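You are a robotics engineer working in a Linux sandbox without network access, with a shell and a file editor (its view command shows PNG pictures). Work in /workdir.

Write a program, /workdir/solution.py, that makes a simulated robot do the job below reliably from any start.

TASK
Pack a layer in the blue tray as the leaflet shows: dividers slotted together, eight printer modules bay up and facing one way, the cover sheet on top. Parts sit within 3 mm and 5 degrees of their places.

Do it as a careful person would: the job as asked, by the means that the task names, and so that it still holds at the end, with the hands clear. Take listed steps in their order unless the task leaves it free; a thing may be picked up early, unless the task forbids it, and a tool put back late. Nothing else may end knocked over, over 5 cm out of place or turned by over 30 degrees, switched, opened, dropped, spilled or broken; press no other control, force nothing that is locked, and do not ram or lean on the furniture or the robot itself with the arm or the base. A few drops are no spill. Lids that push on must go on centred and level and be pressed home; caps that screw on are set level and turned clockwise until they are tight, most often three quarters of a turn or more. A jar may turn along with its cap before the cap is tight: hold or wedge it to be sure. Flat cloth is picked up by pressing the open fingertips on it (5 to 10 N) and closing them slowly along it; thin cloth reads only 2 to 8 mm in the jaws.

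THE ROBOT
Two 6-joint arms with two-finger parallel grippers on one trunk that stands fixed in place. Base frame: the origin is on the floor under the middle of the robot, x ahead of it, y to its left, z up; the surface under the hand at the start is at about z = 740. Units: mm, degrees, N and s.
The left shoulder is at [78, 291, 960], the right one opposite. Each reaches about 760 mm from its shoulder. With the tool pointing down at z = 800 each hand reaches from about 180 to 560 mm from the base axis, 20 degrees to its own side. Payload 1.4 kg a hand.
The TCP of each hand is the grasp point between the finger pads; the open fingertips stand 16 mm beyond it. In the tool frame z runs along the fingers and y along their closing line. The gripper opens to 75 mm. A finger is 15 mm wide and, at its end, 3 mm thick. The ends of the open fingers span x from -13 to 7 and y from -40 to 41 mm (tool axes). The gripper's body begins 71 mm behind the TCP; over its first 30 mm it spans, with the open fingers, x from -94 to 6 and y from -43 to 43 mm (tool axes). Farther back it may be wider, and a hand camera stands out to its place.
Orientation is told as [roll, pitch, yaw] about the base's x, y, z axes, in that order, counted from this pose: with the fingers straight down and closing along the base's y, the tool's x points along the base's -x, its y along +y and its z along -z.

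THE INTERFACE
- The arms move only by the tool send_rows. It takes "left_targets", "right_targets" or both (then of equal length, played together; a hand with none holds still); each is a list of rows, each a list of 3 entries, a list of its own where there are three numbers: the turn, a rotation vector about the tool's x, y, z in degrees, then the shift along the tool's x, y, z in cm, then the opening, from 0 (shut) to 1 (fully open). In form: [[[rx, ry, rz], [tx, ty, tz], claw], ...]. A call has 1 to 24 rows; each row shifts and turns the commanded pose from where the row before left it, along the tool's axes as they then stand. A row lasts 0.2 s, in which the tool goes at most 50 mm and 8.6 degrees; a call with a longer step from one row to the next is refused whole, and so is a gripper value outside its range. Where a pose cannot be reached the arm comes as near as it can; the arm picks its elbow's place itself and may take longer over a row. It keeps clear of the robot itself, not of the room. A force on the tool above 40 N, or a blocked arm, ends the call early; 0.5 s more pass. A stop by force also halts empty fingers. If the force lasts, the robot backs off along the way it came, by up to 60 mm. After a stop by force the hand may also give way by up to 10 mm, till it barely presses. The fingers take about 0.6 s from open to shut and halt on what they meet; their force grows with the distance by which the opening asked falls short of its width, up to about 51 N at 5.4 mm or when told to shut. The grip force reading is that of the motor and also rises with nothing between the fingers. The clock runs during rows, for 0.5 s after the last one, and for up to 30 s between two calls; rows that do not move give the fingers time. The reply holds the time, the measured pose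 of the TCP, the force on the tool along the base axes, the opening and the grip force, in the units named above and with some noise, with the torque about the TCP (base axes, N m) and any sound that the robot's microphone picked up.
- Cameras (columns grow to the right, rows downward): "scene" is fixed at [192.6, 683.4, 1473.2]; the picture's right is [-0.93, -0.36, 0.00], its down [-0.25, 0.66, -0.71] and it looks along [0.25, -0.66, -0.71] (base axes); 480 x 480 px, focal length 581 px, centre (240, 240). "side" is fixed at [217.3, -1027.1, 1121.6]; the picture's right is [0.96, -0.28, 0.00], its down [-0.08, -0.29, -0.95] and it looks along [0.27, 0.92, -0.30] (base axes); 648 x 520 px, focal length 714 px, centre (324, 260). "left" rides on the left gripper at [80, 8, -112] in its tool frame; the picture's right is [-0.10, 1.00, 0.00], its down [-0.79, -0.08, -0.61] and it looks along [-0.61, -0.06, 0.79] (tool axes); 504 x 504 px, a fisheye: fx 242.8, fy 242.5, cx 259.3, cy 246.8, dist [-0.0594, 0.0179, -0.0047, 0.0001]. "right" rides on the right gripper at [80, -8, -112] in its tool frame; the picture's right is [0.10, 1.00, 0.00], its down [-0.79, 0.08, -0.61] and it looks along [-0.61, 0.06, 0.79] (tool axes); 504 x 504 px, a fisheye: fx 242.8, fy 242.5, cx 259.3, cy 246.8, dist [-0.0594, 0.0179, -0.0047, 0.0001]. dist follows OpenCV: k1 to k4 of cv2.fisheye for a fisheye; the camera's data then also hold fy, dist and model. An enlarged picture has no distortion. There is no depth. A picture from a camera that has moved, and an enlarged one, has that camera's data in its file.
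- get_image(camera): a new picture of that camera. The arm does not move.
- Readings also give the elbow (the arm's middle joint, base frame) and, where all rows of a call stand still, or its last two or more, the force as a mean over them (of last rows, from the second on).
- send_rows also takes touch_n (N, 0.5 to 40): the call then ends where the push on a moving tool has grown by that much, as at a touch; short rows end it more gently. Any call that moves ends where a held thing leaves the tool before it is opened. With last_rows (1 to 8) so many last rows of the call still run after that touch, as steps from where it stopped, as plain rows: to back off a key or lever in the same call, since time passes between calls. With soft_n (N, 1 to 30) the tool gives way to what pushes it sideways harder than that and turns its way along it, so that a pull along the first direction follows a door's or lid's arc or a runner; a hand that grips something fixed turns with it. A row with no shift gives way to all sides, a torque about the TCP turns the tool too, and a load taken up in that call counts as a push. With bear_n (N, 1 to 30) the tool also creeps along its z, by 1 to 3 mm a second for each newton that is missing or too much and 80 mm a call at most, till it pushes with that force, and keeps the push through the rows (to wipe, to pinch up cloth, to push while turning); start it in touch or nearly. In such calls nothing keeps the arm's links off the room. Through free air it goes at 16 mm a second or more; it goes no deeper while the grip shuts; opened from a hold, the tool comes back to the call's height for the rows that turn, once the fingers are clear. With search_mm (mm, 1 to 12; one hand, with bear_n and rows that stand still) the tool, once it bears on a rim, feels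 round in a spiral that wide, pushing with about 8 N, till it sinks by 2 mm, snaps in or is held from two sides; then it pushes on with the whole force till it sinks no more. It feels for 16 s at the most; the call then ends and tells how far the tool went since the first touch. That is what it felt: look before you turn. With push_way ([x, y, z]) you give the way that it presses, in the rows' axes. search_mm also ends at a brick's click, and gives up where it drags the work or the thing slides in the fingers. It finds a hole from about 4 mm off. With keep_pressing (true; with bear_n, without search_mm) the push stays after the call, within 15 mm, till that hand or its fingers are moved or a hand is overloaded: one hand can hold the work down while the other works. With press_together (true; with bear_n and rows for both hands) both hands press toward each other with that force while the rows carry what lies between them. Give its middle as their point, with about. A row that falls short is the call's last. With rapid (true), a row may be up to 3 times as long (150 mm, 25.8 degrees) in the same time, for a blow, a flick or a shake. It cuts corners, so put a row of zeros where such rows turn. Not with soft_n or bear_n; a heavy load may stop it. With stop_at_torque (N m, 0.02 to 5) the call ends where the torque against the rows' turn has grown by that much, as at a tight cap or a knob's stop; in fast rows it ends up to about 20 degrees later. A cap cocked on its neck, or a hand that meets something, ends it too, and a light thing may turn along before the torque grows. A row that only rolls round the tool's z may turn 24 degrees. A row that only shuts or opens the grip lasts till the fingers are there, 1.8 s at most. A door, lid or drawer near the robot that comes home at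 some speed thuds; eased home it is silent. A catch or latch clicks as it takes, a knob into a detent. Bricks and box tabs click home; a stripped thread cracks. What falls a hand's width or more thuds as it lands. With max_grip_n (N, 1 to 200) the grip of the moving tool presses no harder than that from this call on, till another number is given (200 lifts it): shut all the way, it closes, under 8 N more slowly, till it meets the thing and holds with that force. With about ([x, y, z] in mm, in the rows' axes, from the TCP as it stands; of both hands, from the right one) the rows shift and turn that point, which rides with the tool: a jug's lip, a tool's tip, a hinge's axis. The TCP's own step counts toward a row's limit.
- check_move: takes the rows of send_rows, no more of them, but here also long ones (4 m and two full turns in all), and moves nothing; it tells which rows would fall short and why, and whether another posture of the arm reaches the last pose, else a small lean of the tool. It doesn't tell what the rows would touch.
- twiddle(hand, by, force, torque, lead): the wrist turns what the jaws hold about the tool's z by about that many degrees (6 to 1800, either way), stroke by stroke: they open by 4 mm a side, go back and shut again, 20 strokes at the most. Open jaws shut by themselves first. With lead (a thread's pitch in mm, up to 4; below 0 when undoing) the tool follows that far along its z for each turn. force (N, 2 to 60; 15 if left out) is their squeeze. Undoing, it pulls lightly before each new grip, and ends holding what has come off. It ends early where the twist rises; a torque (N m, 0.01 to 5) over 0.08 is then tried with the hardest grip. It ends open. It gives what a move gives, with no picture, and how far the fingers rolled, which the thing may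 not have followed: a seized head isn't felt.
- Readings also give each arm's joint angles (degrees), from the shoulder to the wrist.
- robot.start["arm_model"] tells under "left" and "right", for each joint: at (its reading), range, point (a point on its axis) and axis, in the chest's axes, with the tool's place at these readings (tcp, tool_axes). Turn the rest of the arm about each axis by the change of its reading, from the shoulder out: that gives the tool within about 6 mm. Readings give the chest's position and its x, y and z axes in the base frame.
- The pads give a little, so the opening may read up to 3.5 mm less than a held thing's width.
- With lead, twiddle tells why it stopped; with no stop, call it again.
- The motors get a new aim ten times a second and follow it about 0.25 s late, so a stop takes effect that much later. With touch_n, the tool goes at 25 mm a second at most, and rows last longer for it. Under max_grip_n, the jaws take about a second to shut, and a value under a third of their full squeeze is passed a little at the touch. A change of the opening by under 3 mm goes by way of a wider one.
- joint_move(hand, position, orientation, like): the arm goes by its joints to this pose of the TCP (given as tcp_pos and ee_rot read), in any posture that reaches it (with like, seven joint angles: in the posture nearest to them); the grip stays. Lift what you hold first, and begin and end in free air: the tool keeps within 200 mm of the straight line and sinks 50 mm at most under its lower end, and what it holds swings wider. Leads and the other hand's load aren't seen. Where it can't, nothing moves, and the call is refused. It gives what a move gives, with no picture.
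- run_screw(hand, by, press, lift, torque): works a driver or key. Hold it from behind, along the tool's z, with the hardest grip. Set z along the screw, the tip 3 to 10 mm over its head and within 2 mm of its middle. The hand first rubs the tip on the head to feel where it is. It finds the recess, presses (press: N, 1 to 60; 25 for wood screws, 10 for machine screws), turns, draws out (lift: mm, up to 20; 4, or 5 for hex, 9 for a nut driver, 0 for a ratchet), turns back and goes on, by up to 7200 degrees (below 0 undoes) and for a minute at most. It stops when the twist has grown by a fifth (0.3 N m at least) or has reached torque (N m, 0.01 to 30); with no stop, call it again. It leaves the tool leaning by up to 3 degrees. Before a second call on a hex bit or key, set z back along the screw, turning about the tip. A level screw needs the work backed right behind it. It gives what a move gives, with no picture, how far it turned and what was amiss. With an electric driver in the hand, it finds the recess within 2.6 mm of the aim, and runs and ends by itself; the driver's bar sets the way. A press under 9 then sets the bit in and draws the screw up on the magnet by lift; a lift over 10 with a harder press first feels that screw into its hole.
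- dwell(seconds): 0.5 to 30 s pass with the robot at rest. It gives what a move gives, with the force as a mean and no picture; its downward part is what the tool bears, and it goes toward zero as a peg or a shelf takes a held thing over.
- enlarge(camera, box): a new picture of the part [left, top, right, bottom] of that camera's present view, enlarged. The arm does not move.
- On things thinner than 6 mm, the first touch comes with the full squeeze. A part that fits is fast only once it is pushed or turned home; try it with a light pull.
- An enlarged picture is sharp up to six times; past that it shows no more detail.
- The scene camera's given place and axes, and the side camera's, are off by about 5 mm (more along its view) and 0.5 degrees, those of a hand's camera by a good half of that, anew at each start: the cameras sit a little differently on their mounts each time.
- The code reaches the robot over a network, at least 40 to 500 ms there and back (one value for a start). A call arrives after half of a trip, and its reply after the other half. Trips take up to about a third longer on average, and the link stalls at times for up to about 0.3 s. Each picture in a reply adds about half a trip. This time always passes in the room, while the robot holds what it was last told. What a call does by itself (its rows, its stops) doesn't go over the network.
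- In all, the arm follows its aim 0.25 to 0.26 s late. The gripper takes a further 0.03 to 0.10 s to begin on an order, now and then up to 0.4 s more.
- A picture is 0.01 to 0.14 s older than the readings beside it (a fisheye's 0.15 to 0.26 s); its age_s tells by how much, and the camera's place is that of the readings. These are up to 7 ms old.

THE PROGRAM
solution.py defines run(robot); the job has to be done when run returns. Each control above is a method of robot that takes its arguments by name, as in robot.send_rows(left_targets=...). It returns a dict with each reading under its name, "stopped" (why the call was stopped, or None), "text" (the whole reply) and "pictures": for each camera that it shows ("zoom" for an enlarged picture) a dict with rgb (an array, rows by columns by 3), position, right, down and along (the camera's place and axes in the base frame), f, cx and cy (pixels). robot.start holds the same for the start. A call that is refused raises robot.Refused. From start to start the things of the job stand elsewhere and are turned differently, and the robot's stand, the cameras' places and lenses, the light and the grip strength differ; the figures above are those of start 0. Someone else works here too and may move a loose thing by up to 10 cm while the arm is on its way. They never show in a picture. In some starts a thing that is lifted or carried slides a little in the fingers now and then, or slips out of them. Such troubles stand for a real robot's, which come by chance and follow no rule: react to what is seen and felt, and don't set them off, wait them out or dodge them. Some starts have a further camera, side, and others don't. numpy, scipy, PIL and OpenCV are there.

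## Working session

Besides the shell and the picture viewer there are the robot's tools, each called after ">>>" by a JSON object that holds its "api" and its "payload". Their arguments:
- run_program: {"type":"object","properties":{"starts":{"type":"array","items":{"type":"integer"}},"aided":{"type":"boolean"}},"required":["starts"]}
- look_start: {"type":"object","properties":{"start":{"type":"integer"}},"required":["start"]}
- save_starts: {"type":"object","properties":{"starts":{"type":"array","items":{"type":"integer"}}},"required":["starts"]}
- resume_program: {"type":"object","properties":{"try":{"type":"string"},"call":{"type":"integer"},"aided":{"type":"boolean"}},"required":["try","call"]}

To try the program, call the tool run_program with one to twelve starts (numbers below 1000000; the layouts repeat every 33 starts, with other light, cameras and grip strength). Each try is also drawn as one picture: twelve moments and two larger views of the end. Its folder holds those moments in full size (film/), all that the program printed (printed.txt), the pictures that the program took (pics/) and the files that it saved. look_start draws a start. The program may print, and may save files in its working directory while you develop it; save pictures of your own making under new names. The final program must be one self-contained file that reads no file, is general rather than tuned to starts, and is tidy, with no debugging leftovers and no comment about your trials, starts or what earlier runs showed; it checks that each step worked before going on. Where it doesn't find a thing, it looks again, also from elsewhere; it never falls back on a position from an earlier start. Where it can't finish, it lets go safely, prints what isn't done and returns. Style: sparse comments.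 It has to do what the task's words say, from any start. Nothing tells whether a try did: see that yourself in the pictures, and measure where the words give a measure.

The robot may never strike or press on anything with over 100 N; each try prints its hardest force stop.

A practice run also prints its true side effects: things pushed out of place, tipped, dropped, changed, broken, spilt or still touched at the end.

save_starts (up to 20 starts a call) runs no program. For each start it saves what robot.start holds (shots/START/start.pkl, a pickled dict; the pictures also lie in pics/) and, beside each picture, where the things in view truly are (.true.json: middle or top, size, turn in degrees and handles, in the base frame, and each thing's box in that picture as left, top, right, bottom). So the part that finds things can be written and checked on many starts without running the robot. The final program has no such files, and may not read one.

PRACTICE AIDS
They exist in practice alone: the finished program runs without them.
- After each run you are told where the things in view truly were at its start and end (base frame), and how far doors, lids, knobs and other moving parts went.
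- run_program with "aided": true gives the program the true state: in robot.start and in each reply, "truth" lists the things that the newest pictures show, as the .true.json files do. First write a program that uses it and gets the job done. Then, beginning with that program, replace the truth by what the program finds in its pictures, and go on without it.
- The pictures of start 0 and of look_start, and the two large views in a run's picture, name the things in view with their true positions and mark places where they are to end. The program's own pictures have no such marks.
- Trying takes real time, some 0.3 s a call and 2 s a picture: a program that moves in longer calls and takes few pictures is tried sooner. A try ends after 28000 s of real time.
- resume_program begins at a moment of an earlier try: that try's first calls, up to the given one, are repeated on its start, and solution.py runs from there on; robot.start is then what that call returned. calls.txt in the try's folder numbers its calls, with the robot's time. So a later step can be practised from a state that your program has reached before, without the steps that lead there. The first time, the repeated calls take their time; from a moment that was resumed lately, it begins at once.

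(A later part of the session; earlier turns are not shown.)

```bash
cd /workdir && cat dev/strips.py dev/log.py build.py lg
```

```text
from eyes import *  # dev

RIM, SEAT = 22.5, 15.0
SEATS = [frame([0, 0, SEAT])] + [frame([x, 0, SEAT], rz(90)) for x in (0, 82, -82)]
STRIP_IN_HAND = (3, 0.4, 2, 1, 1.5, 0.3)
PINCH_GAUGE = gauge(TIPS, (2.5, 1.2, 1.5, 1.5, 1.5, 0.7))


class Dividers(Scene):
    """Slots the dividers into the tray."""

    def __init__(self, robot):
        super().__init__(robot)
        self.rack, self.shove_left = None, 41.0

    def find_rack(self):
        self.rack = Body(RACK, self.tray.pose @ frame([0, -165, 0]))
        strips = [Body(SHORT if i else LONG, frame([0, 45 - 30 * i, 16]), self.rack) for i in range(4)]
        self.things = [b for b in self.things if b.shape not in (RACK, LONG, SHORT)] + [self.rack] + strips
        self.look_for(self.right, self.rack, TABLE + 13, "rack")
        note("rack", versus(self.rack, "rack"))  # dev

    def plan_divider(self, strip, seat, shove=(0, 0, 0), pull=(0, 0, 0)):
        """The best (merit, grip, lean in the rack) for a divider, were the rack shoved and the tray pulled so."""
        arm, best = self.right, (-99.0, None, 0)
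        spots = (0, -41, 41, -62, 62) if strip.shape is LONG else (-22,)
        for x, tilt, flip in itertools.product(spots, range(-20, 45, 5), (0, 180)):
            grip = frame(R=rz(flip)) @ pinch([x, 0, 1], 0, tilt)
            ends = [frame(pull) @ self.tray.pose @ seat @ frame(R=rz(turned)) @ grip for turned in (0, 180)]
            there = max(comfort(arm, T, lifted(T, 45)) for T in ends)
            for lean in (0, 5, -5, 9, -9, 13, -13) if there > 4 else ():
                T = frame(shove) @ strip.world @ frame(R=rx(lean)) @ grip
                room = min(there, comfort(arm, T, lifted(T, 60)))
                merit = 3 * min(room, 10) + 0.5 * min(room, 25) - 0.25 * abs(tilt - 5) - 0.08 * abs(x + 20) - abs(lean)
                if room > 4 and merit > best[0]:
                    best = merit, grip, lean
                if room >= min(there, 12):
                    break
        return best

    def slide(self, arm, shift):
        """Drags what the fingers hold over the table, aiming beyond by what the wrist gives."""
        goal, lead = frame(shift) @ arm.pose, np.zeros(3)
        for _ in range(3):
            arm.line(frame(lead) @ goal, step=4, free=False)
            left = (goal[:3, 3] - arm.pose[:3, 3]) * [1, 1, 0]
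            note("slide", shift, left)  # dev
            if np.linalg.norm(left) < 4:
                break
            lead = np.clip(lead + left, -25, 25)

    def draw_tray(self):
        """Draws the tray nearer by its wall, where the long divider's seat is beyond the arm's reach."""
        arm, strip = self.right, next(b for b in self.things if b.shape is LONG)
        way = (root("right") - self.tray.pose[:3, 3]) * [1, 1, 0]
        way /= np.linalg.norm(way)
        pull = next((d for d in range(0, 36, 5) if self.plan_divider(strip, SEATS[0], pull=d * way)[0] > 20), 36)
        note("pull", pull)  # dev
        if not pull:
            return
        grips = [frame([x, -70, 0], rz(flip)) @ pinch([0, 0, 13], 0, tilt) for x in (25, 45) for flip in (0, 180) for tilt in (0, 15)]
        grip = max(grips, key=lambda G: comfort(arm, self.tray.pose @ G, lifted(self.tray.pose @ G, 50)))
        arm.jaws(24)
        arm.travel(arm.above(self.tray.pose @ grip))
        if not self.relocate(arm, self.tray, TABLE + 22):
            raise Trouble("the tray was lost from sight")
        arm.line(lifted(self.tray.pose @ grip, 16), self.tray.pose @ grip, step=8)
        arm.jaws(0)
        before = arm.pose
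        if arm.width > 1:
            self.slide(arm, max(pull, 15) * way)
        self.tray.pose = level(arm.pose @ inv(before) @ self.tray.pose, TABLE)
        arm.follow([arm.q], free=False)
        arm.jaws(20)
        arm.line(lifted(arm.pose, 25), free=False)

    def needed_shove(self):
        """How far the rack has to go from the stand for its last divider to come within reach."""
        last = [b for b in self.things if b.on is self.rack][-1]
        shove = 0
        while shove < self.shove_left and self.plan_divider(last, SEATS[-1], shove=(shove, 0, 0))[0] < 22:
            shove += 6
        return min(shove, self.shove_left)

    def pick_divider(self, strip, seat):
        """Pinches a divider and draws it out of the rack."""
        arm, rack = self.right, self.rack
        arm.jaws(OPENING)
        for attempt in range(4):
            _, grip, lean = self.plan_divider(strip, seat)
            if grip is None:
                self.look_for(arm, rack, TABLE + 13, "rack")
                raise Trouble("a divider is out of reach")
            taken, before = frame(R=rx(lean)) @ grip, rack.pose
            arm.travel(lifted(strip.world @ taken, 60))
            if not self.relocate(arm, rack, TABLE + 13):
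                self.look_for(arm, rack, TABLE + 13, "rack")
            elif np.linalg.norm(untwist(inv(before) @ rack.pose)) < 10 and comfort(arm, strip.world @ taken) > 3.5:
                break
        else:
            raise Trouble("the rack does not stay in view")
        arm.jaws(22)
        arm.line(lifted(strip.world @ taken, 18))
        self.study([arm.picture()], {rack: flat(2, 0.7), strip: flat(0.7, 0.3), arm.hand: HAND_SIGMA}, FINE, "strip")
        if strip.shares[1] < 0.5:
            raise Trouble("a divider is not in its slot")
        arm.line(strip.world @ taken, step=6)
        arm.trim(strip.world @ taken, PINCH_GAUGE)
        arm.jaws(0)
        x, _, z, _, pitch, _ = untwist(inv(strip.world @ taken) @ arm.pose)
        note("gripped", arm.width, lean, untwist(inv(strip.world @ taken) @ arm.pose))  # dev
        if not 1.0 < arm.width < 6:
            raise Trouble("a divider was missed")
        arm.grasp(strip, inv(grip @ twist([x, 0, z, 0, pitch, 0])))
        shove = self.needed_shove() if strip.shape is SHORT and any(b.on is rack for b in self.things) else 0
        if shove > 3:
            before, self.shove_left = arm.pose, self.shove_left - shove
            self.slide(arm, np.array([shove, 0, 0]))
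            moved = (arm.pose - before)[:3, 3] * [1, 1, 0]
            self.shove_left += shove - moved[0]
            rack.pose, arm.taken_at = frame(moved) @ rack.pose, arm.pose
        arm.line(strip.world @ lifted(inv(strip.pose), 16), step=6, free=False)

    def both_views(self, body):
        return [self.right.picture(), self.left.picture(np.vstack([self.tray.corners, body.corners]))]

    def watch_divider(self, strip, seat, radii=FINE, tag=""):
        """The strip's lower corners, from their places on the rim above the seat, as both cameras show them."""
        views = self.both_views(strip)
        free = {self.tray: flat(3, 1), self.right.hand: HAND_SIGMA, self.left.hand: WATCHER_SIGMA, strip: STRIP_IN_HAND}
        self.study(views, free, radii, tag)
        if strip.score < 0.5:
            slides = [strip.pose @ twist([x, 0, 0, 0, pitch, 0]) for x in (0, 14, -14) for pitch in (0, 4, -4)]
            self.choose(views, strip, slides, {**free, strip: (6, 0.4, 5, 1, 4, 0.3)}, (12,) + NEAR, strip.score, 0.7, "slid")
        if min(self.tray.shares[1], strip.shares[1]) < 0.5:
            raise Trouble("the divider or the tray was lost from sight")
        note("   ends", tag, self.ends(strip, seat).ravel(), self.tray.shares, strip.shares)  # dev
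        return self.ends(strip, seat)

    def ends(self, strip, seat):
        corners = box(strip.shape.bounds[[0, -1], 0], (0,), (-11,))
        return apply(inv(self.tray.pose @ seat) @ strip.world, corners) - corners - [0, 0, RIM - SEAT + 11]

    def swing(self, strip, seat, joint=1):
        """How the strip's lower corners move, in the seat's axes, per degree of a joint."""
        motion = adjoint(inv(strip.pose)) @ self.right.response()[:, joint]
        corners = box(strip.shape.bounds[[0, -1], 0], (0,), (-11,))
        axes = (inv(self.tray.pose @ seat) @ strip.world)[:3, :3]
        return (motion[:3] + np.cross(np.radians(motion[3:]), corners)) @ axes.T

    def dip(self, strip, seat, end, depth):
        """Lowers an end between its ribs by the shoulder alone, whose path has no scatter, wagging it a little."""
        arm, wag = self.right, min(1.2 / abs(self.swing(strip, seat, 5)[end, 1]), 1.3)
        for attempt in range(2):
            height, rate = self.ends(strip, seat)[end, 2], -self.swing(strip, seat)[end, 2]
            heights = np.linspace(min(height, 1.0), -depth - 2 * attempt, 10)
            arm.follow([arm.q + [0, (height - h) / rate, 0, 0, 0, wag * s]
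                        for h, s in zip(heights, (0, 1, 1, -1, -1, 1, 1, -1, -1, 0))], free=False)
            ends = self.watch_divider(strip, seat, NEAR, "dip")[:end + 1]
            if np.abs(ends[:, 1]).max() > 2.5 or ends[0, 0] > 2.8 or ends[end, 2] > 0 > ends[0, 0] + 0.3:
                return False
            if ends[:, 2].max() < -3.2:
                return True
        return False

    def enter_near(self, strip, seat, inset):
        """Tilts the strip and dips its near end between the ribs, inset from the wall."""
        arm, half, hover = self.right, strip.shape.bounds[-1, 0], 3.0
        corner, pitch = frame([-half, 0, -11]), math.degrees(5.5 / half)
        for attempt in range(5):
            motion = self.swing(strip, seat)[0]
            slant = motion[:2] / motion[2]
            place = frame([inset - half + (hover + 1) * slant[0], hover * slant[1], RIM - SEAT + hover], ry(-pitch))
            goal = self.tray.pose @ seat @ place @ inv(corner) @ inv(strip.pose)
            scale = gauge(strip.pose @ corner @ frame(R=ry(pitch)), (0.8, 0.7, 1.6, 2.5, pitch / 6, pitch / 10), slant)
            note("   steer", inset, slant, scale @ untwist(inv(arm.pose) @ goal))  # dev
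            if attempt and np.abs(scale @ untwist(inv(arm.pose) @ goal)).max() < 1.3:
                break
            arm.trim(goal, scale)
            self.watch_divider(strip, seat, tag="steer")
        return self.dip(strip, seat, 0, 7.0)

    def enter_far(self, strip, seat):
        """Slides the near end up to the wall, brings the far end over its ribs, and dips it."""
        half = strip.shape.bounds[-1, 0]
        for attempt in range(4):
            (near, far), motion = self.ends(strip, seat), self.swing(strip, seat)
            slant = motion[1, :2] / motion[1, 2]
            gap, aside = np.array([near[0], far[1]]) - slant * far[2]
            push = gap + 1.8 if gap > (0.3 if attempt else -0.8) else 0.0
            if push == 0 and abs(aside) < 1.0 and far[2] > 0:
                break
            rise = np.clip(far[2], 2, 5) - far[2]
            tolerance = np.array([0.9, 0.5, 1.3, 2.5, 35 / half, 25 / half])
            turns = np.degrees([0, -(rise + 0.5 * (near[2] + 6)), -aside + slant[1] * rise]) / (2 * half)
            miss = np.r_[-push, -aside, rise, turns] / tolerance
            self.right.nudge(miss, gauge(strip.pose @ frame([half, 0, -11]), tolerance, slant), free=False)
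            if self.watch_divider(strip, seat, tag="align")[0, 2] > -2:
                return False
        return self.dip(strip, seat, 1, 8.0)

    def post_watcher(self, place, azimuth):
        """Brings the left camera to where it sees the tray's ends and a place in it from the side."""
        for elevation in (38, 50, 30):
            self.vantage(self.left, place[:3, 3], 380, elevation, azimuth, beside=True)
            self.left.picture()
            view = self.left.picture(self.tray.corners, 0.1)
            if self.choose([view], self.tray, [self.tray.pose], {self.tray: flat(3, 1), self.left.hand: WATCHER_SIGMA}, WIDE, 0.4):
                return
        self.look_for(self.left, self.tray, TABLE + 22, "tray")
        raise Trouble("the tray was lost from sight")

    def seat_divider(self, strip, seat):
        arm, inset = self.right, 1.1
        for attempt in range(3):
            turns = [seat @ frame(R=rz(a)) for a in (0, 180)]
            seat, before = max(turns, key=lambda S: comfort(arm, self.tray.pose @ S @ inv(strip.pose))), self.tray.pose
            arm.travel(self.tray.pose @ seat @ frame([0, 0, 36]) @ inv(strip.pose))
            if not self.relocate(arm, self.tray, TABLE + 22, least=0.2) or self.tray.shares[1] < 0.6:
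                self.look_for(arm, self.tray, TABLE + 22, "tray")
            elif np.linalg.norm(untwist(inv(before) @ self.tray.pose)) < 15:
                break
        self.post_watcher(self.tray.pose @ seat, 138 if strip.shape is LONG else 120)
        if self.swing(strip, seat)[:, 0].mean() > 0:
            seat, strip.pose = seat @ frame(R=rz(180)), strip.pose @ frame(R=rz(180))
        for attempt in range(8):
            self.watch_divider(strip, seat, NEAR, "over")
            if not self.enter_near(strip, seat, inset):
                x, y, z = self.ends(strip, seat)[0]
                inset += 0.9 if z > -1.5 and x < 1.5 else -0.7 if x > 2.5 else 0
                note("TRY", NAMES[id(strip.shape)][0] + "0")  # dev
            elif self.enter_far(strip, seat):
                arm.line(self.tray.pose @ seat @ frame([0, 0, -2.5]) @ inv(strip.pose), step=3, free=False)
                ends = self.watch_divider(strip, seat, NEAR, "down") + [0, 0, RIM - SEAT + 11]
                note("TRY", NAMES[id(strip.shape)][0] + "2")  # dev
                if np.abs(ends).max() < 2.5:
                    return seat
            else: note("TRY", NAMES[id(strip.shape)][0] + "1")  # dev
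            arm.line(lifted(arm.pose, 7 - self.ends(strip, seat)[:, 2].min()), step=5, free=False)
        raise Trouble("a divider does not go in")

    def place_divider(self, index):
        arm = self.right
        if arm.held is None:
            strips = [b for b in self.things if b.on is self.rack and b.shape is (SHORT if index else LONG)]
            if not strips:
                raise Trouble("a divider is missing from the rack")
            self.pick_divider(strips[0], SEATS[index])
        strip = arm.held
        seat = self.seat_divider(strip, SEATS[index])
        arm.release(16, self.tray)
        strip.pose = seat
        arm.line(lifted(arm.pose, 30), step=8, free=False)
        note("left", in_tray("divider"))  # dev
import pickle, os, time as _time
import numpy as np, cv2
np.set_printoptions(precision=2, suppress=True, linewidth=200)
_DEV = dict(n=0, robot=None, calls=0, clock=0, t0=_time.time(), truth=None, cap=1750, troubles=[])
def note(*a):
    with open('log.txt', 'a') as f:
        print('[%d %.0f]' % (_DEV['calls'], _DEV['clock']), *[round(x, 2) if isinstance(x, float) else x for x in a], file=f)
class Spy:
    def __init__(s, r): s._r = r; _DEV['start'] = r.start; s.start = r.start; s.Refused = r.Refused; _DEV['truth'] = r.start.get('truth')
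    def __getattr__(s, k):
        f = getattr(s._r, k)
        def call(**a):
            if _DEV['clock'] > _DEV['cap'] or _time.time() - _DEV['t0'] > _DEV['cap'] * 2.1: raise RuntimeError('dev cap')
            _DEV['calls'] += 1
            r = f(**a); _DEV['clock'] = r.get('clock', _DEV['clock'])
            if r.get('truth'): _DEV['truth'] = r['truth']
            if 'sound' in r.get('text', '').lower() or 'thud' in r.get('text', '') : note('SOUND', [l for l in r['text'].splitlines() if 'sound' in l.lower() or 'thud' in l])
            return r
        return call
def keep(tag, views, bodies, before, free, measured, radii, **state):
    os.makedirs('looks', exist_ok=True); _DEV['n'] += 1
    allb = []
    for b in list(bodies) + [v.camera for v in views] + list(free):
        for c in b.lineage():
            if c not in allb: allb.append(c)
    pics = [dict(v.pic, cam=allb.index(v.camera), mat=v.mat, rgb=cv2.imencode('.jpg', np.asarray(v.pic['rgb'])[..., ::-1], [1, 98, cv2.IMWRITE_JPEG_SAMPLING_FACTOR, cv2.IMWRITE_JPEG_SAMPLING_FACTOR_444])[1]) for v in views]
    B = [dict(name=NAMES.get(id(b.shape)), pose=b.pose, before=before.get(b, b.pose), on=allb.index(b.on) if b.on else None, sigma=free.get(b), measured=b in measured, shaded=b.shaded, drawn=b in bodies) for b in allb]
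    pickle.dump(dict(tag=tag, pics=pics, bodies=B, radii=radii, truth=_DEV['truth'], call=_DEV['calls'], **state), open('looks/%03d_%s.pkl' % (_DEV['n'], tag), 'wb'))
    return _DEV['n']
def trace(*a):
    with open('moves.pkl', 'ab') as f: pickle.dump(a, f)
def truths(name): return [t for t in _DEV['truth'] or [] if name in t['name']]
def _T(t): return frame(t['centre'], rz(t['yaw']))
def versus(b, name):
    ts = truths(name)
    if not ts: return ''
    W = b.world; t = min(ts, key=lambda t: np.linalg.norm(W[:3, 3] - t['centre']))
    return 'vs truth %s yaw %.1f tilt %s' % (W[:3, 3] - t['centre'], (yaw_of(W) - t['yaw'] + 90) % 180 - 90, t['tilt'])
def in_tray(name):
    tr = truths('layer tray')
    if not tr: return ''
    T = frame(np.subtract(tr[0]['centre'], [0, 0, 11]), rz(tr[0]['yaw'] % 180 - 180))
    return ' '.join('%s/%d/%d' % (apply(inv(T), t['centre']).round(0), wrap(t['yaw'] - yaw_of(T)), t['tilt']) for t in truths(name) if np.all(np.abs(apply(inv(T), t['centre'])[:2]) < (175, 80)))
def dev_trouble(r): _DEV['troubles'].append(r)
def dev_end():
    tr = truths('layer tray'); txt = ''
    if tr:
        T = frame(np.subtract(tr[0]['centre'], [0, 0, 11]), rz(tr[0]['yaw'] % 180 - 180))
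        for name, places in (('divider', SEATS), ('printer', CELLS), ('cover sheet', [COVER_SEAT])):
            e = [min(np.linalg.norm(apply(inv(T), t['centre']) - P[:3, 3]) for P in places) for t in truths(name)]
            txt += ' %s %s' % (name[0].upper(), np.array([x for x in e if x < 40]).round(1))
    print('t %d wall %d troubles %d' % (_DEV['clock'], _time.time() - _DEV['t0'], len(_DEV['troubles'])), txt)
_STATE = None
def save_state(job, i):
    table = []; ids = {}
    def enc(o):
        if isinstance(o, Shape): return ('@shape', NAMES[id(o)])
        if o is job.robot: return ('@robot',)
        if isinstance(o, View): return ('@view', o.mat)
        if isinstance(o, (Body, Arm, Scene)):
            if id(o) not in ids:
                ids[id(o)] = k = len(table); table.append(None)
                table[k] = (type(o).__name__, {a: enc(v) for a, v in vars(o).items() if a != 'reply'})
            return ('@obj', ids[id(o)])
        if isinstance(o, set): return ('@set', [enc(v) for v in o])
        if isinstance(o, (list, tuple)): return [enc(v) for v in o]
        if isinstance(o, dict): return {k: enc(v) for k, v in o.items()}
        return o
    enc(job); os.makedirs('states', exist_ok=True)
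    import zlib
    lens = {a.side: {k: v for k, v in a.lens.pic.items() if k != 'rgb'} for a in job.arms}
    open('states/%02d_call%d.z' % (i, _DEV['calls']), 'wb').write(zlib.compress(pickle.dumps((i, table, lens))))
def load_state(robot):
    import zlib, base64
    i, table, lens = pickle.loads(zlib.decompress(base64.b64decode(_STATE)))
    objs = [object.__new__(globals()[n]) for n, _ in table]
    shapes = {v: next(o for o in list(globals().values()) + list(FINGERS.values()) if id(o) == k) for k, v in NAMES.items()}
    def dec(o):
        if isinstance(o, tuple) and o[0] == '@set': return {dec(v) for v in o[1]}
        if isinstance(o, tuple): return shapes[o[1]] if o[0] == '@shape' else robot if o[0] == '@robot' else o[1] if o[0] == '@view' else objs[o[1]]
        if isinstance(o, list): return [dec(v) for v in o]
        if isinstance(o, dict): return {k: dec(v) for k, v in o.items()}
        return o
    for o, (_, d) in zip(objs, table): vars(o).update({k: dec(v) for k, v in d.items()})
    for a in objs[0].arms: a.lens = View(dict(lens[a.side], rgb=np.zeros((504, 504, 3))), a.camera, a.lens)
    return objs[0], i
def dev_begin(robot):
    if _STATE: return load_state(robot)
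    return Job(robot), 0
def dev_crash():
    import traceback; note(traceback.format_exc()); print('CRASH', traceback.format_exc()[-300:])
def dev_skip(job, i): return False
"""python build.py [final] [state=path] [extra=file]"""
import sys,re,base64
final='final' in sys.argv;opt=dict(a.split('=') for a in sys.argv[1:] if '=' in a)
out=[] if final else [open('dev/log.py').read()]
if 'state' in opt: out.append('_STATE = %r\n'%base64.b64encode(open(opt['state'],'rb').read()))
for p in ['kin','vis','shapes','arm','find','eyes','strips','modules','job']+([opt['extra']] if 'extra' in opt else []):
    L=[]
    for l in open(f'dev/{p}.py').read().split('\n'):
        if l.endswith('# dev') and (final or re.match(r'from \w+ import \*',l)): continue
        if l.endswith('  # final'):
            if not final: continue
            l=l[:-9]
        L.append(l)
    out.append('\n'.join(L).strip('\n')+'\n')
open('solution.py','w').write('\n\n'.join(out))
#!/bin/bash
# lg run start from-pattern [n]
grep -v '^      [A-Z]' runs/0$1_start$2/log.txt | grep -v '] look ' | grep -v nudge | sed -n "/$3/,\$p" | sed 's/  */ /g; s/\[ /[/g; s/ \]/]/g' | cut -c1-${W:-170} | head -${4:-60}
```

```bash
cd /workdir && cat dev/shapes.py dev/find.py dev/vis.py
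```

```text
from vis import *  # dev

TABLE = 740.0


def prism(axis, span, polygon):
    return np.array([np.insert(np.array(p, float), axis, s) for p in polygon for s in span])


def circle(a, b, r, n=10):
    return [(a + r * math.cos(t), b + r * math.sin(t)) for t in np.arange(n) * 2 * math.pi / n]


def tray_shape():
    """It is measured by its rim, and by its foot when the cover shades the rim."""
    section = np.array([(2.8, 0), (0.82, 0.82), (0, 2.8), (0, 20.8), (0.35, 21.65), (1.2, 22), (1.8, 22), (2.65, 21.65), (3, 20.8), (3, 0)])
    parts = [(box((-162.5, 162.5), (-68.5, 68.5), (0.5, 4)), BLUE)]
    for s in (-1, 1):
        parts.append((prism(0, (-164.5, 164.5), [(s * (71.5 - d), z) for d, z in section]), BLUE))
        parts.append((prism(1, (-70.5, 70.5), [(s * (165.5 - d), z) for d, z in section]), BLUE))
    shape = Shape(parts, 4.0)
    x, y, z = np.abs(shape.point.T)
    shape.in_light, shape.in_shade, shape.rim = z > 20, z < 4, (np.abs(z - 20.8) < 0.1) & ((x > 165.4) | (y > 71.4))
    return shape


def finger_shape(sign):
    levels = ((16, -7.1, 0, 2.9), (-10.5, -29.8, 0.8, 6.8), (-32, -50, 2.3, 14.1), (-60, -94, 1.5, 25), (-72, -94, 1.5, 25))
    rings = [box((back, 5.3), (sign * inner, sign * (inner + thick)), (z,)) for z, back, inner, thick in levels]
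    return Shape([(np.vstack(rings[i:i + 2]), DARK if i < 2 else MIXED) for i in range(4)], 1.5)


def module_shape():
    """x runs from the gears to the lever, y toward the print head, z out of the bay."""
    plate = ([(9, -16), (-14.7, -16), (-23.7, -11.3), (-29.7, -0.3), (-29.8, 10.6), (-10, 12.2), (11.5, 12.2), (11.5, -7.3)],
             [(11.5, -7.3), (26.3, -5.1), (26.5, 12.7), (23.1, 15.7), (9.1, 15.7), (6.3, 12.2)],
             [(-29.8, 10.6), (-24.8, 15.7), (-12.8, 15.7), (-10, 12.2)])
    bay = [(-28.9, 10.8), (-28.6, 0.6), (-26, -5.6), (-22.6, -10.1), (-18.3, -13), (-13.6, -14.7), (8.4, -14.9), (10.5, 10.5)]
    boxes = [((-32, 32), (8, 24.7), (-7, 10.5), DARK), ((-27.7, 27.7), (20.6, 24.5), (10, 14.6), DARK),
             ((-27.7, 27.7), (20.6, 25.5), (14.6, 14.8), WHITE), ((-27.7, 27.7), (24.5, 25.5), (10, 14.8), WHITE),
             ((32.8, 35.7), (13.3, 21.8), (9.3, 15), WHITE), ((-35.9, -31), (-2.2, 4.9), (-1.3, 9.6), DARK),
             ((-7.5, 3), (22, 27.5), (-2.5, 7), MIXED), ((-20.5, -14), (22, 30), (0, 7), MIXED), ((13, 24), (22, 27), (-0.5, 6), MIXED),
             ((-36, -32), (-12.5, -4.7), (-2.6, 7.9), MIXED), ((32, 36), (-16.2, 8.4), (-8.4, 5.4), MIXED),
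             ((-35, 31), (12, 25), (-9.5, -6), MIXED)]
    for s in (-1, 1):
        boxes += [((31 * s, 35.9 * s), (-21.8, -12.1), (3, 10.5), DARK), ((31 * s, 35.8 * s), (14.2, 23.9), (-3.2, 7.6), DARK),
                  ((28.8 * s, 30.9 * s), (11, 25.2), (11, 15), MIXED)]
    parts = [(prism(0, (31.1 * s, 32.8 * s), p), DARK) for p in plate for s in (-1, 1)] + [(prism(0, (-32, 32), bay), DARK)]
    parts += [(prism(0, (-37, -32), circle(*gear, 6)), MIXED) for gear in ((12.7, 9.9, 3.5), (19.9, 2.1, 4.8))]
    shape = Shape(parts + [(box(x, y, z), material) for x, y, z, material in boxes], 2.5)
    shape.in_shade = shape.material == WHITE
    return shape


def divider_shape(length, slots, up, gap=1.9, flare=1.6):
    """x along the strip, z up from its middle; the slots open upward or downward."""
    half = length / 2
    parts = [(box((-half, half), (-1.5, 1.5), (0, -11 * up)), TAN)]
    for a, b in zip([None] + slots, slots + [None]):
        left = [(-half, 0), (-half, 11)] if a is None else [(a + gap, 0), (a + gap, 8), (a + gap + flare, 11)]
        right = [(half, 0), (half, 11)] if b is None else [(b - gap, 0), (b - gap, 8), (b - gap - flare, 11)]
        parts.append((prism(1, (-1.5, 1.5), [(x, z * up) for x, z in left + right]), TAN))
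    return Shape(parts, 2.0)


def cover_shape(hole=14.0, apart=24.0):
    """x along the sheet, the origin in its middle."""
    parts = [(box((-170, 170), (hole * s, 76 * s), (-1.5, 1.5)), TAN) for s in (-1, 1)]
    parts += [(box(((apart + hole) * s, 170 * s), (-hole, hole), (-1.5, 1.5)), TAN) for s in (-1, 1)]
    parts.append((box((hole - apart, apart - hole), (-hole, hole), (-1.5, 1.5)), TAN))
    for x in (-apart, apart):
        rim = circle(x, 0, hole, 12)
        for a, b in zip(rim, rim[1:] + rim[:1]):
            corner = (x + math.copysign(hole, a[0] + b[0] - 2 * x), math.copysign(hole, a[1] + b[1]))
            parts.append((prism(2, (-1.5, 1.5), [a, b, corner]), TAN))
    return Shape(parts, 4.0)


TRAY, MODULE, COVER = tray_shape(), module_shape(), cover_shape()
LONG, SHORT = divider_shape(324, [-82, 0, 82], 1), divider_shape(136, [0], -1)
RACK = Shape([(box((-60, 60), (-56, 56), (0, 5)), DARK)]
             + [(box((34 * s, 60 * s), (-56, 56), (0, 13)), DARK) for s in (-1, 1)], 4.0)
STAND = Shape([(box((-140, 141), (-405, 405), (777, 851)), MIXED)], 500.0)
FINGERS = {s: finger_shape(s) for s in (-1, 1)}
PALM = Shape([(box((-96, 8), (-50, 50), (-170, -66)), MIXED), (box((-80, -8), (-36, 36), (-300, -170)), MIXED)], 50.0)
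NAMES = {id(v): k for k, v in dict(TRAY=TRAY, MODULE=MODULE, COVER=COVER, LONG=LONG, SHORT=SHORT, RACK=RACK, FM=FINGERS[-1], FP=FINGERS[1], PALM=PALM, STAND=STAND).items()}  # dev
from arm import *  # dev


def overhead(view, riders, centre, reach, z, cell):
    """Colour classes on a level grid at height z, and the base position of the grid's first cell."""
    steps = np.arange(-reach, reach + 1e-6, cell)
    X = np.stack(np.broadcast_arrays(centre[0] + steps[None], centre[1] + steps[:, None], z), -1)
    uv = view.pixels(X)
    hidden = np.zeros(view.rgb.shape[:2], np.uint8)
    for body in riders:
        for part in body.shape.parts:
            spots = np.concatenate([(part[:, None] * s + part[None] * (1 - s)).reshape(-1, 3) for s in (0.25, 0.5)])
            spots = np.clip(view.pixels(apply(body.world, spots)), -3000, 3000)
            cv2.fillConvexPoly(hidden, cv2.convexHull(spots.astype(np.int32)), 1)
    valid = view.inside(uv) & (view.sample(uv, cv2.dilate(hidden, np.ones((7, 7), np.uint8))) == 0)
    rgb = view.sample(uv, view.rgb) * (MAT / view.mat) + 1
    r, g, b = cv2.GaussianBlur(rgb, (0, 0), 0.6).transpose(2, 0, 1)
    blue = ramp(b / g, 1.18, 1.26) * ramp(b / r, 1.35, 1.5) * ramp(b, 40, 70)
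    tan = ramp(r / b, 1.1, 1.35) * ramp(r, 45, 75) * ramp(b / g, 0.35, 0.5)
    mat = ramp(g / r, 1.25, 1.5) * ramp(g, 30, 55) * (1 - blue)
    dark = (1 - mat) * (1 - blue) * (1 - tan) * ramp(-g, -150, -95)
    size = 2 * round(6 / cell) + 1
    ridge = cv2.morphologyEx(rgb.min(2).astype(np.float32), cv2.MORPH_TOPHAT, np.ones((size, size), np.uint8))
    white = ramp(ridge, 15, 80) * (1 - tan)
    maps = dict(blue=blue, tan=tan, mat=mat, dark=dark, white=white, seen=valid)
    return {k: (m * valid).astype(np.float32) for k, m in maps.items()}, X[0, 0]


def band(x, y, near, far):
    return [(-x, x, y + near, y + far), (-x, x, -y - far, -y - near), (x + near, x + far, -y, y), (-x - far, -x - near, -y, y)]


# How things look from above: height of the origin under the top, grid cell, step and period of yaw,
# and (colour, weight, rectangles) terms.
PATTERNS = {
    TRAY: (22, 3.0, 3, 180, [("blue", 1, [(-165, 165, -71, 71)]), ("mat", -1, [(-165, 165, -71, 71)]),
                             ("blue", -0.7, band(165, 71, 3, 30)), ("mat", 0.3, band(165, 71, 3, 30))]),
    COVER: (1.5, 3.0, 3, 180, [("tan", 1.2, [(-170, 170, -76, 76)]), ("tan", -0.8, band(170, 76, 3, 22)),
                               ("tan", -0.4, [(-33, -15, -9, 9), (15, 33, -9, 9)])]),
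    LONG: (11, 2.0, 1.5, 180, [("tan", 1.2, [(-162, 162, -2.5, 2.5)]), ("tan", -1, band(162, 3, 3, 22))]),
    SHORT: (11, 2.0, 3, 180, [("tan", 1.2, [(-68, 68, -2.5, 2.5)]), ("tan", -0.7, band(68, 3, 3, 22)),
                              ("tan", -0.6, [(-90, -74, -3, 3), (74, 90, -3, 3)])]),
    RACK: (13, 2.0, 3, 180, [("dark", 1, [(-60, 60, -56, 56)]), ("dark", -0.8, band(60, 56, 3, 16)),
                             ("tan", 0.5, [(-60, 60, y - 5, y + 5) for y in (-45, -15, 15, 45)])]),
    MODULE: (14, 1.5, 7.5, 360, [("white", 0.8, [(-28, 28, 20.5, 25.5)]), ("white", -0.5, [(-28, 28, -24, 9)]),
                                 ("dark", 0.6, [(-32, 32, -28, 11)]), ("dark", -0.3, band(36, 30, 2, 12))]),
}


def locate(view, riders, shape, top, centre, reach, count=1, apart=40.0):
    """The likeliest level poses of a shape near a place, as (merit, pose), for a given height of its top."""
    drop, cell, step, period, terms = PATTERNS[shape]
    half = math.ceil(max(math.hypot(max(-r[0], r[1]), max(-r[2], r[3])) for _, _, rects in terms for r in rects) / cell)
    maps, corner = overhead(view, riders, centre, cell * (half + round(reach / cell)), top, cell)
    gy, gx = np.mgrid[-half:half + 1, -half:half + 1] * cell
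    best = angle = None
    for yaw in np.arange(0, period, step):
        c, s = math.cos(math.radians(yaw)), math.sin(math.radians(yaw))
        x, y = c * gx + s * gy, c * gy - s * gx
        kernels = {}
        for colour, weight, rects in terms:
            mask = sum((x >= r[0]) & (x <= r[1]) & (y >= r[2]) & (y <= r[3]) for r in rects)
            kernels[colour] = kernels.get(colour, 0) + weight * mask / mask.sum()
        merit = sum(cv2.matchTemplate(maps[k], v.astype(np.float32), cv2.TM_CCORR) for k, v in kernels.items())
        if best is None:
            best, angle = merit, np.zeros_like(merit)
        angle[merit > best] = yaw
        best = np.maximum(best, merit)
    found = []
    for _ in range(count):
        j, i = np.unravel_index(best.argmax(), best.shape)
        found.append((float(best[j, i]), frame(corner + [(i + half) * cell, (j + half) * cell, -drop], rz(angle[j, i]))))
        cv2.circle(best, (int(i), int(j)), round(apart / cell), -1.0, -1)
    return found
from kin import *  # dev
from log import *  # dev

NONE, BLUE, DARK, TAN, WHITE, MIXED, LIT = range(7)
MAT = np.array([61.0, 120.0, 133.0])


class View:
    """A picture with its lens model and the body that stands for its camera."""

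    def __init__(self, pic, camera, mat=None):
        self.pic = pic  # dev
        self.camera = camera
        self.rgb = np.asarray(pic["rgb"], np.float32)
        self.f = np.array([pic["f"], pic.get("fy", pic["f"])], float)
        self.c = np.array([pic["cx"], pic["cy"]], float) - 0.5
        self.k = np.asarray(pic["dist"], float) if "dist" in pic else None
        self.size = np.array(self.rgb.shape[1::-1])
        self.soft = cv2.GaussianBlur(self.rgb, (0, 0), 0.7)
        pixels = self.soft[::4, ::4].reshape(-1, 3)
        r, g, b = pixels.T
        on_mat = (g > 1.6 * r) & (g > 50) & (b < 1.3 * g)
        self.mat = np.median(pixels[on_mat], 0) if mat is None and on_mat.sum() > 150 else mat
        if self.mat is None:
            self.mat = MAT

    def _bend(self, t):
        return t * (1 + t ** 2 * (self.k[0] + t ** 2 * (self.k[1] + t ** 2 * (self.k[2] + t ** 2 * self.k[3]))))

    def project(self, X):
        if self.k is None:
            return self.c + self.f * X[..., :2] / np.maximum(X[..., 2:], 1e-3)
        r = np.maximum(np.hypot(X[..., 0], X[..., 1]), 1e-9)
        t = np.minimum(np.arctan2(r, X[..., 2]), 1.6)
        return self.c + self.f * X[..., :2] * (self._bend(t) / r)[..., None]

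    def pixels(self, points):
        return self.project(apply(inv(self.camera.world), points))

    def rays(self, uv):
        p = (np.asarray(uv, float) - self.c) / self.f
        r = np.maximum(np.hypot(p[..., 0], p[..., 1]), 1e-9)
        t = np.arctan(r)
        if self.k is not None:
            t = r.copy()
            for _ in range(6):
                t = np.minimum(t + r - self._bend(t), 1.6)
        return np.concatenate([p * (np.sin(t) / r)[..., None], np.cos(t)[..., None]], -1)

    def inside(self, uv, pad=2.0):
        ok = np.all((uv > pad) & (uv < self.size - 1 - pad), -1)
        if self.k is not None:
            ok &= np.hypot(uv[..., 0] - self.c[0], uv[..., 1] - self.c[1]) < 250 - pad
        return ok

    def sample(self, uv, image=None):
        image = self.soft if image is None else image
        m = uv.astype(np.float32)
        return cv2.remap(image, m[..., 0], m[..., 1], cv2.INTER_LINEAR, borderMode=cv2.BORDER_REPLICATE)


class Shape:
    """A union of convex parts, with points along their edges; masks tell which of these show in light and in shade."""

    def __init__(self, parts, spacing):
        hulls, points = [], []
        for vertices, material in parts:
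            hull = ConvexHull(vertices)
            hulls.append(np.unique(hull.equations.round(5) + 0.0, axis=0))
            for i, (tri, near) in enumerate(zip(hull.simplices, hull.neighbors)):
                for k in range(3):
                    n1, n2 = hull.equations[i, :3], hull.equations[near[k], :3]
                    a, b = hull.points[np.delete(tri, k)]
                    length = np.linalg.norm(b - a)
                    if near[k] < i or n1 @ n2 > 0.99999 or length < 0.45 * spacing:
                        continue
                    count = max(5 if material == WHITE else 1, round(length / spacing))
                    for s in (np.arange(count) + 0.5) / count:
                        points.append(np.r_[a + s * (b - a), (b - a) / length, n1, n2, material])
        self.planes = np.tile([0, 0, 0, -1.0], (len(hulls), max(map(len, hulls)), 1))
        for i, h in enumerate(hulls):
            self.planes[i, :len(h)] = h
        self.materials = np.array([m for _, m in parts])
        self.parts = [v for v, _ in parts]
        self.bounds = box(*zip(np.vstack(self.parts).min(0), np.vstack(self.parts).max(0)))
        self.radius = np.linalg.norm(self.bounds[-1] - self.bounds[0]) / 2
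        self.middles = np.array([(v.min(0) + v.max(0)) / 2 for v, _ in parts])
        self.radii = np.array([np.linalg.norm(v - m, axis=1).max() for (v, _), m in zip(parts, self.middles)])
        e = np.array(points)
        e = e[self.distance(e[:, :3]) > -0.05]
        self.point, self.tangent, self.n1, self.n2, self.material = e[:, :3], e[:, 3:6], e[:, 6:9], e[:, 9:12], e[:, 12]
        self.in_light = self.in_shade = np.ones(len(e), bool)
        self.rim = ~self.in_light

    def distance(self, X):
        """A lower bound of the distance to the shape; negative inside."""
        return (np.einsum("pfk,nk->npf", self.planes[..., :3], X) + self.planes[..., 3]).max(2).min(1)

    def cast(self, origin, dirs):
        """Range and material of the first hit along each unit ray."""
        depth, material = np.full(len(dirs), np.inf), np.zeros(len(dirs), int)
        to = self.middles - origin
        ray, part = np.nonzero((to ** 2).sum(1) - (dirs @ to.T) ** 2 < self.radii ** 2)
        if len(ray):
            slope = np.einsum("nfk,nk->nf", self.planes[part, :, :3], dirs[ray]) + 1e-12
            t = -(self.planes[..., :3] @ origin + self.planes[..., 3])[part] / slope
            enter = np.where(slope < 0, t, 0).max(1)
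            hit = np.nonzero(enter < np.where(slope > 0, t, np.inf).min(1))[0]
            hit = hit[np.argsort(-enter[hit])]
            depth[ray[hit]], material[ray[hit]] = enter[hit], self.materials[part[hit]]
        return depth, material


class Body:
    """A shape at a pose, in the base frame or on the body that carries it."""

    def __init__(self, shape, pose, on=None):
        self.shape, self.pose, self.on = shape, pose.copy(), on
        self.seen, self.shares, self.shaded = 0, np.zeros(3), False
        self.cov = np.eye(6) * 1e6

    @property
    def world(self):
        return self.pose if self.on is None else self.on.world @ self.pose

    @property
    def corners(self):
        return apply(self.world, self.shape.bounds)

    @property
    def spread(self):
        return np.sqrt(np.diag(self.cov))

    @property
    def score(self):
        """The share of its edges that matched, in the worse of its two level directions."""
        return float(self.shares[:2].min())

    def lineage(self):
        return [self] + ([] if self.on is None else self.on.lineage())

    def put_on(self, carrier):
        self.pose = self.world if carrier is None else inv(carrier.world) @ self.world
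        self.on = carrier


def cast_all(placed, dirs):
    depth, material = np.full(len(dirs), np.inf), np.zeros(len(dirs), int)
    for shape, T in placed:
        middle = apply(T, shape.bounds.mean(0))
        i = np.nonzero(middle @ middle - np.maximum(dirs @ middle, 0) ** 2 < shape.radius ** 2)[0]
        if len(i):
            d, m = shape.cast(-T[:3, :3].T @ T[:3, 3], dirs[i] @ T[:3, :3])
            nearer = d < depth[i]
            depth[i[nearer]], material[i[nearer]] = d[nearer], m[nearer]
    return depth, material


def outline(view, body, placed, limit=450):
    """Edge points of a body that show between two materials, or as a lit rim."""
    shape, T = body.shape, inv(view.camera.world) @ body.world
    look = shape.point - inv(T)[:3, 3]
    faces = -np.array([(look * n).sum(1) for n in (shape.n1, shape.n2)]) / np.linalg.norm(look, axis=1)
    (f1, f2), rim = faces > 0, shape.rim & (faces.min(0) > 0.12)
    X = apply(T, shape.point)
    uv = view.project(X)
    shows = ((f1 ^ f2) | (f1 & (shape.material == WHITE)) | rim) & (shape.in_shade if body.shaded else shape.in_light)
    i = np.nonzero(shows & view.inside(uv, 5) & (X[:, 2] > 5))[0]
    X, uv, rim = X[i], uv[i], rim[i]
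    along = view.project(X + 0.1 * shape.tangent[i] @ T[:3, :3].T) - uv
    speed = np.linalg.norm(along, axis=1) + 1e-9
    normal = along[:, ::-1] * [1, -1] / speed[:, None]
    reach = np.linalg.norm(X, axis=1)
    steps = np.array([-2.2, -0.5, 0.0, 0.5, 2.2])
    depth, material = cast_all(placed, view.rays(uv[:, None] + steps[:, None] * normal[:, None]).reshape(-1, 3))
    depth, material = depth.reshape(-1, 5), material.reshape(-1, 5)
    a, b = material[:, 1], material[:, 3]
    ok = ((a != b) ^ rim) & (a == material[:, 0]) & (b == material[:, 4]) & (np.maximum(a, b) != MIXED)
    ok &= (depth[:, 2] > reach - 1.0) & (speed > 0.02 * view.f[0] / reach)
    ok &= (a == shape.material[i]) | (b == shape.material[i])
    keep = np.nonzero(ok)[0]
    if len(keep) > limit:
        keep = keep[np.linspace(0, len(keep) - 1, limit).astype(int)]
    upward = ((view.project(X + T[:3, 2]) - uv) * normal).sum(1) > 0
    normal = normal * np.where(np.where(rim, upward, b > a), 1, -1)[:, None]
    return shape.point[i[keep]], uv[keep], normal[keep], np.where(rim, LIT, np.maximum(a, b))[keep], reach[keep]


def match_edges(view, uv, normal, kind, radius):
    """Offset along each normal of the best edge into the leading material, whether there is one, and its weight."""
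    step = 0.5 if radius.max() < 8 else 1.0
    inward = round(2 / step)
    half = int(min(radius.max(), 60) / step) + 1
    offsets = np.arange(-half - 1, half + inward + 1) * step
    at = uv[:, None] + offsets[None, :, None] * normal[:, None]
    side = (normal[:, ::-1] * [1, -1])[:, None]
    rgb = sum(view.sample(at + s * side) for s in (-1.5, 0, 1.5)) * (MAT / view.mat / 3) + 1
    r, g, b, low, high = rgb[..., 0], rgb[..., 1], rgb[..., 2], rgb.min(2), rgb.max(2)
    which = [kind[:, None] == k for k in (WHITE, TAN, DARK, LIT)]
    level = np.select(which, [low, r - b, 0.9 * low - 1.6 * high, g], 2.5 * (b - 1.11 * g))
    belongs = np.select(which[:3], [ramp(low / high, 0.6, 0.75), ramp(r / b, 0.85, 1.1), ramp(low - high, -60, -35)],
                        ramp(b / g, 1.15, 1.22))
    rise = np.gradient(level, step, axis=1) * view.inside(at, 1)
    size = 2 * half + 1
    left, mid, right = rise[:, :size], rise[:, 1:size + 1], rise[:, 2:size + 2]
    offsets = offsets[1:size + 1]
    far = np.abs(offsets) / radius[:, None]
    merit = np.minimum(mid, 30) * belongs[:, 1 + inward:]
    merit = np.where((mid >= left) & (mid > right) & (merit > 3) & (far <= 1), merit * (1 - 0.6 * far), 0)
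    n, j = np.arange(len(uv)), merit.argmax(1)
    curve = np.minimum(left[n, j] - 2 * mid[n, j] + right[n, j], -1e-6)
    shift = offsets[j] + step * np.clip(0.5 * (left[n, j] - right[n, j]) / curve, -1, 1)
    return shift, merit[n, j] > 0, np.clip(mid[n, j] / 12, 0, 1)


def pixel_jacobian(view, T, points, normal):
    """Pixels of a body's points, and their change along the normals per twist of the body."""
    X = apply(T, points)
    uv = view.project(X)
    grad = np.stack([((view.project(X + 0.01 * e) - uv) * normal).sum(1) * 100 for e in np.eye(3)], 1) @ T[:3, :3]
    return uv, np.c_[grad, np.radians(np.cross(points, grad))]


def fit(views, bodies, measured, free, radii):
    """Moves the free bodies (body: sigma) till the edges of the measured ones match; search radii in mm."""
    slot = {b: slice(6 * i, 6 * i + 6) for i, b in enumerate(free)}
    start = {b: b.pose.copy() for b in free}
    prior = np.concatenate([1 / np.maximum(sigma, 1e-4) ** 2 for sigma in free.values()])
    for radius in radii:
        found = []
        for view in views:
            to_camera = inv(view.camera.world)
            placed = [(b.shape, to_camera @ b.world) for b in bodies]
            for b in measured:
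                points, uv, normal, kind, reach = outline(view, b, placed)
                if len(points):
                    span = np.maximum(radius * view.f[0] / reach, 2.0)
                    shift, ok, weight = match_edges(view, uv, normal, kind, span)
                    found.append((b, view, points, uv + shift[:, None] * normal, normal, weight * ok, span, reach))
        for step in range(3):
            H = np.diag(prior)
            g = -prior * np.concatenate([untwist(inv(start[b]) @ b.pose) for b in free])
            tally = {b: np.zeros((2, 3)) for b in measured}
            for b, view, points, edge, normal, weight, span, reach in found:
                uv, own = pixel_jacobian(view, inv(view.camera.world) @ b.world, points, normal)
                J = np.zeros((len(points), len(prior)))
                for sign, line in ((1, b.lineage()), (-1, view.camera.lineage())):
                    for carrier in line:
                        if carrier in free:
                            J[:, slot[carrier]] += sign * own @ adjoint(inv(b.world) @ carrier.world)
                e = ((edge - uv) * normal).sum(1)
                w = weight / (np.maximum(0.45, span / (3 + 2 * step)) ** 2 + e ** 2) / 6
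                H += (J.T * w) @ J
                g += J.T @ (w * e)
                owner = b.on if b.on in measured and b not in free else b
                across = (own[:, :3] @ (inv(b.world) @ owner.world)[:3, :3]) ** 2
                across /= across.sum(1, keepdims=True)
                close = (weight > 0) & (np.abs(e) < np.maximum(1.0, 0.6 * view.f[0] / reach))
                tally[owner] += [across[close].sum(0), across.sum(0)]
            delta = np.linalg.solve(H, g)
            for b in free:
                b.pose = b.pose @ twist(delta[slot[b]])
    cov = np.linalg.inv(H)
    for b in free:
        b.cov = cov[slot[b], slot[b]]
    for b, (matched, seen) in tally.items():
        b.seen, b.shares = round(seen.sum()), (matched + 1) / (seen + 2)
```

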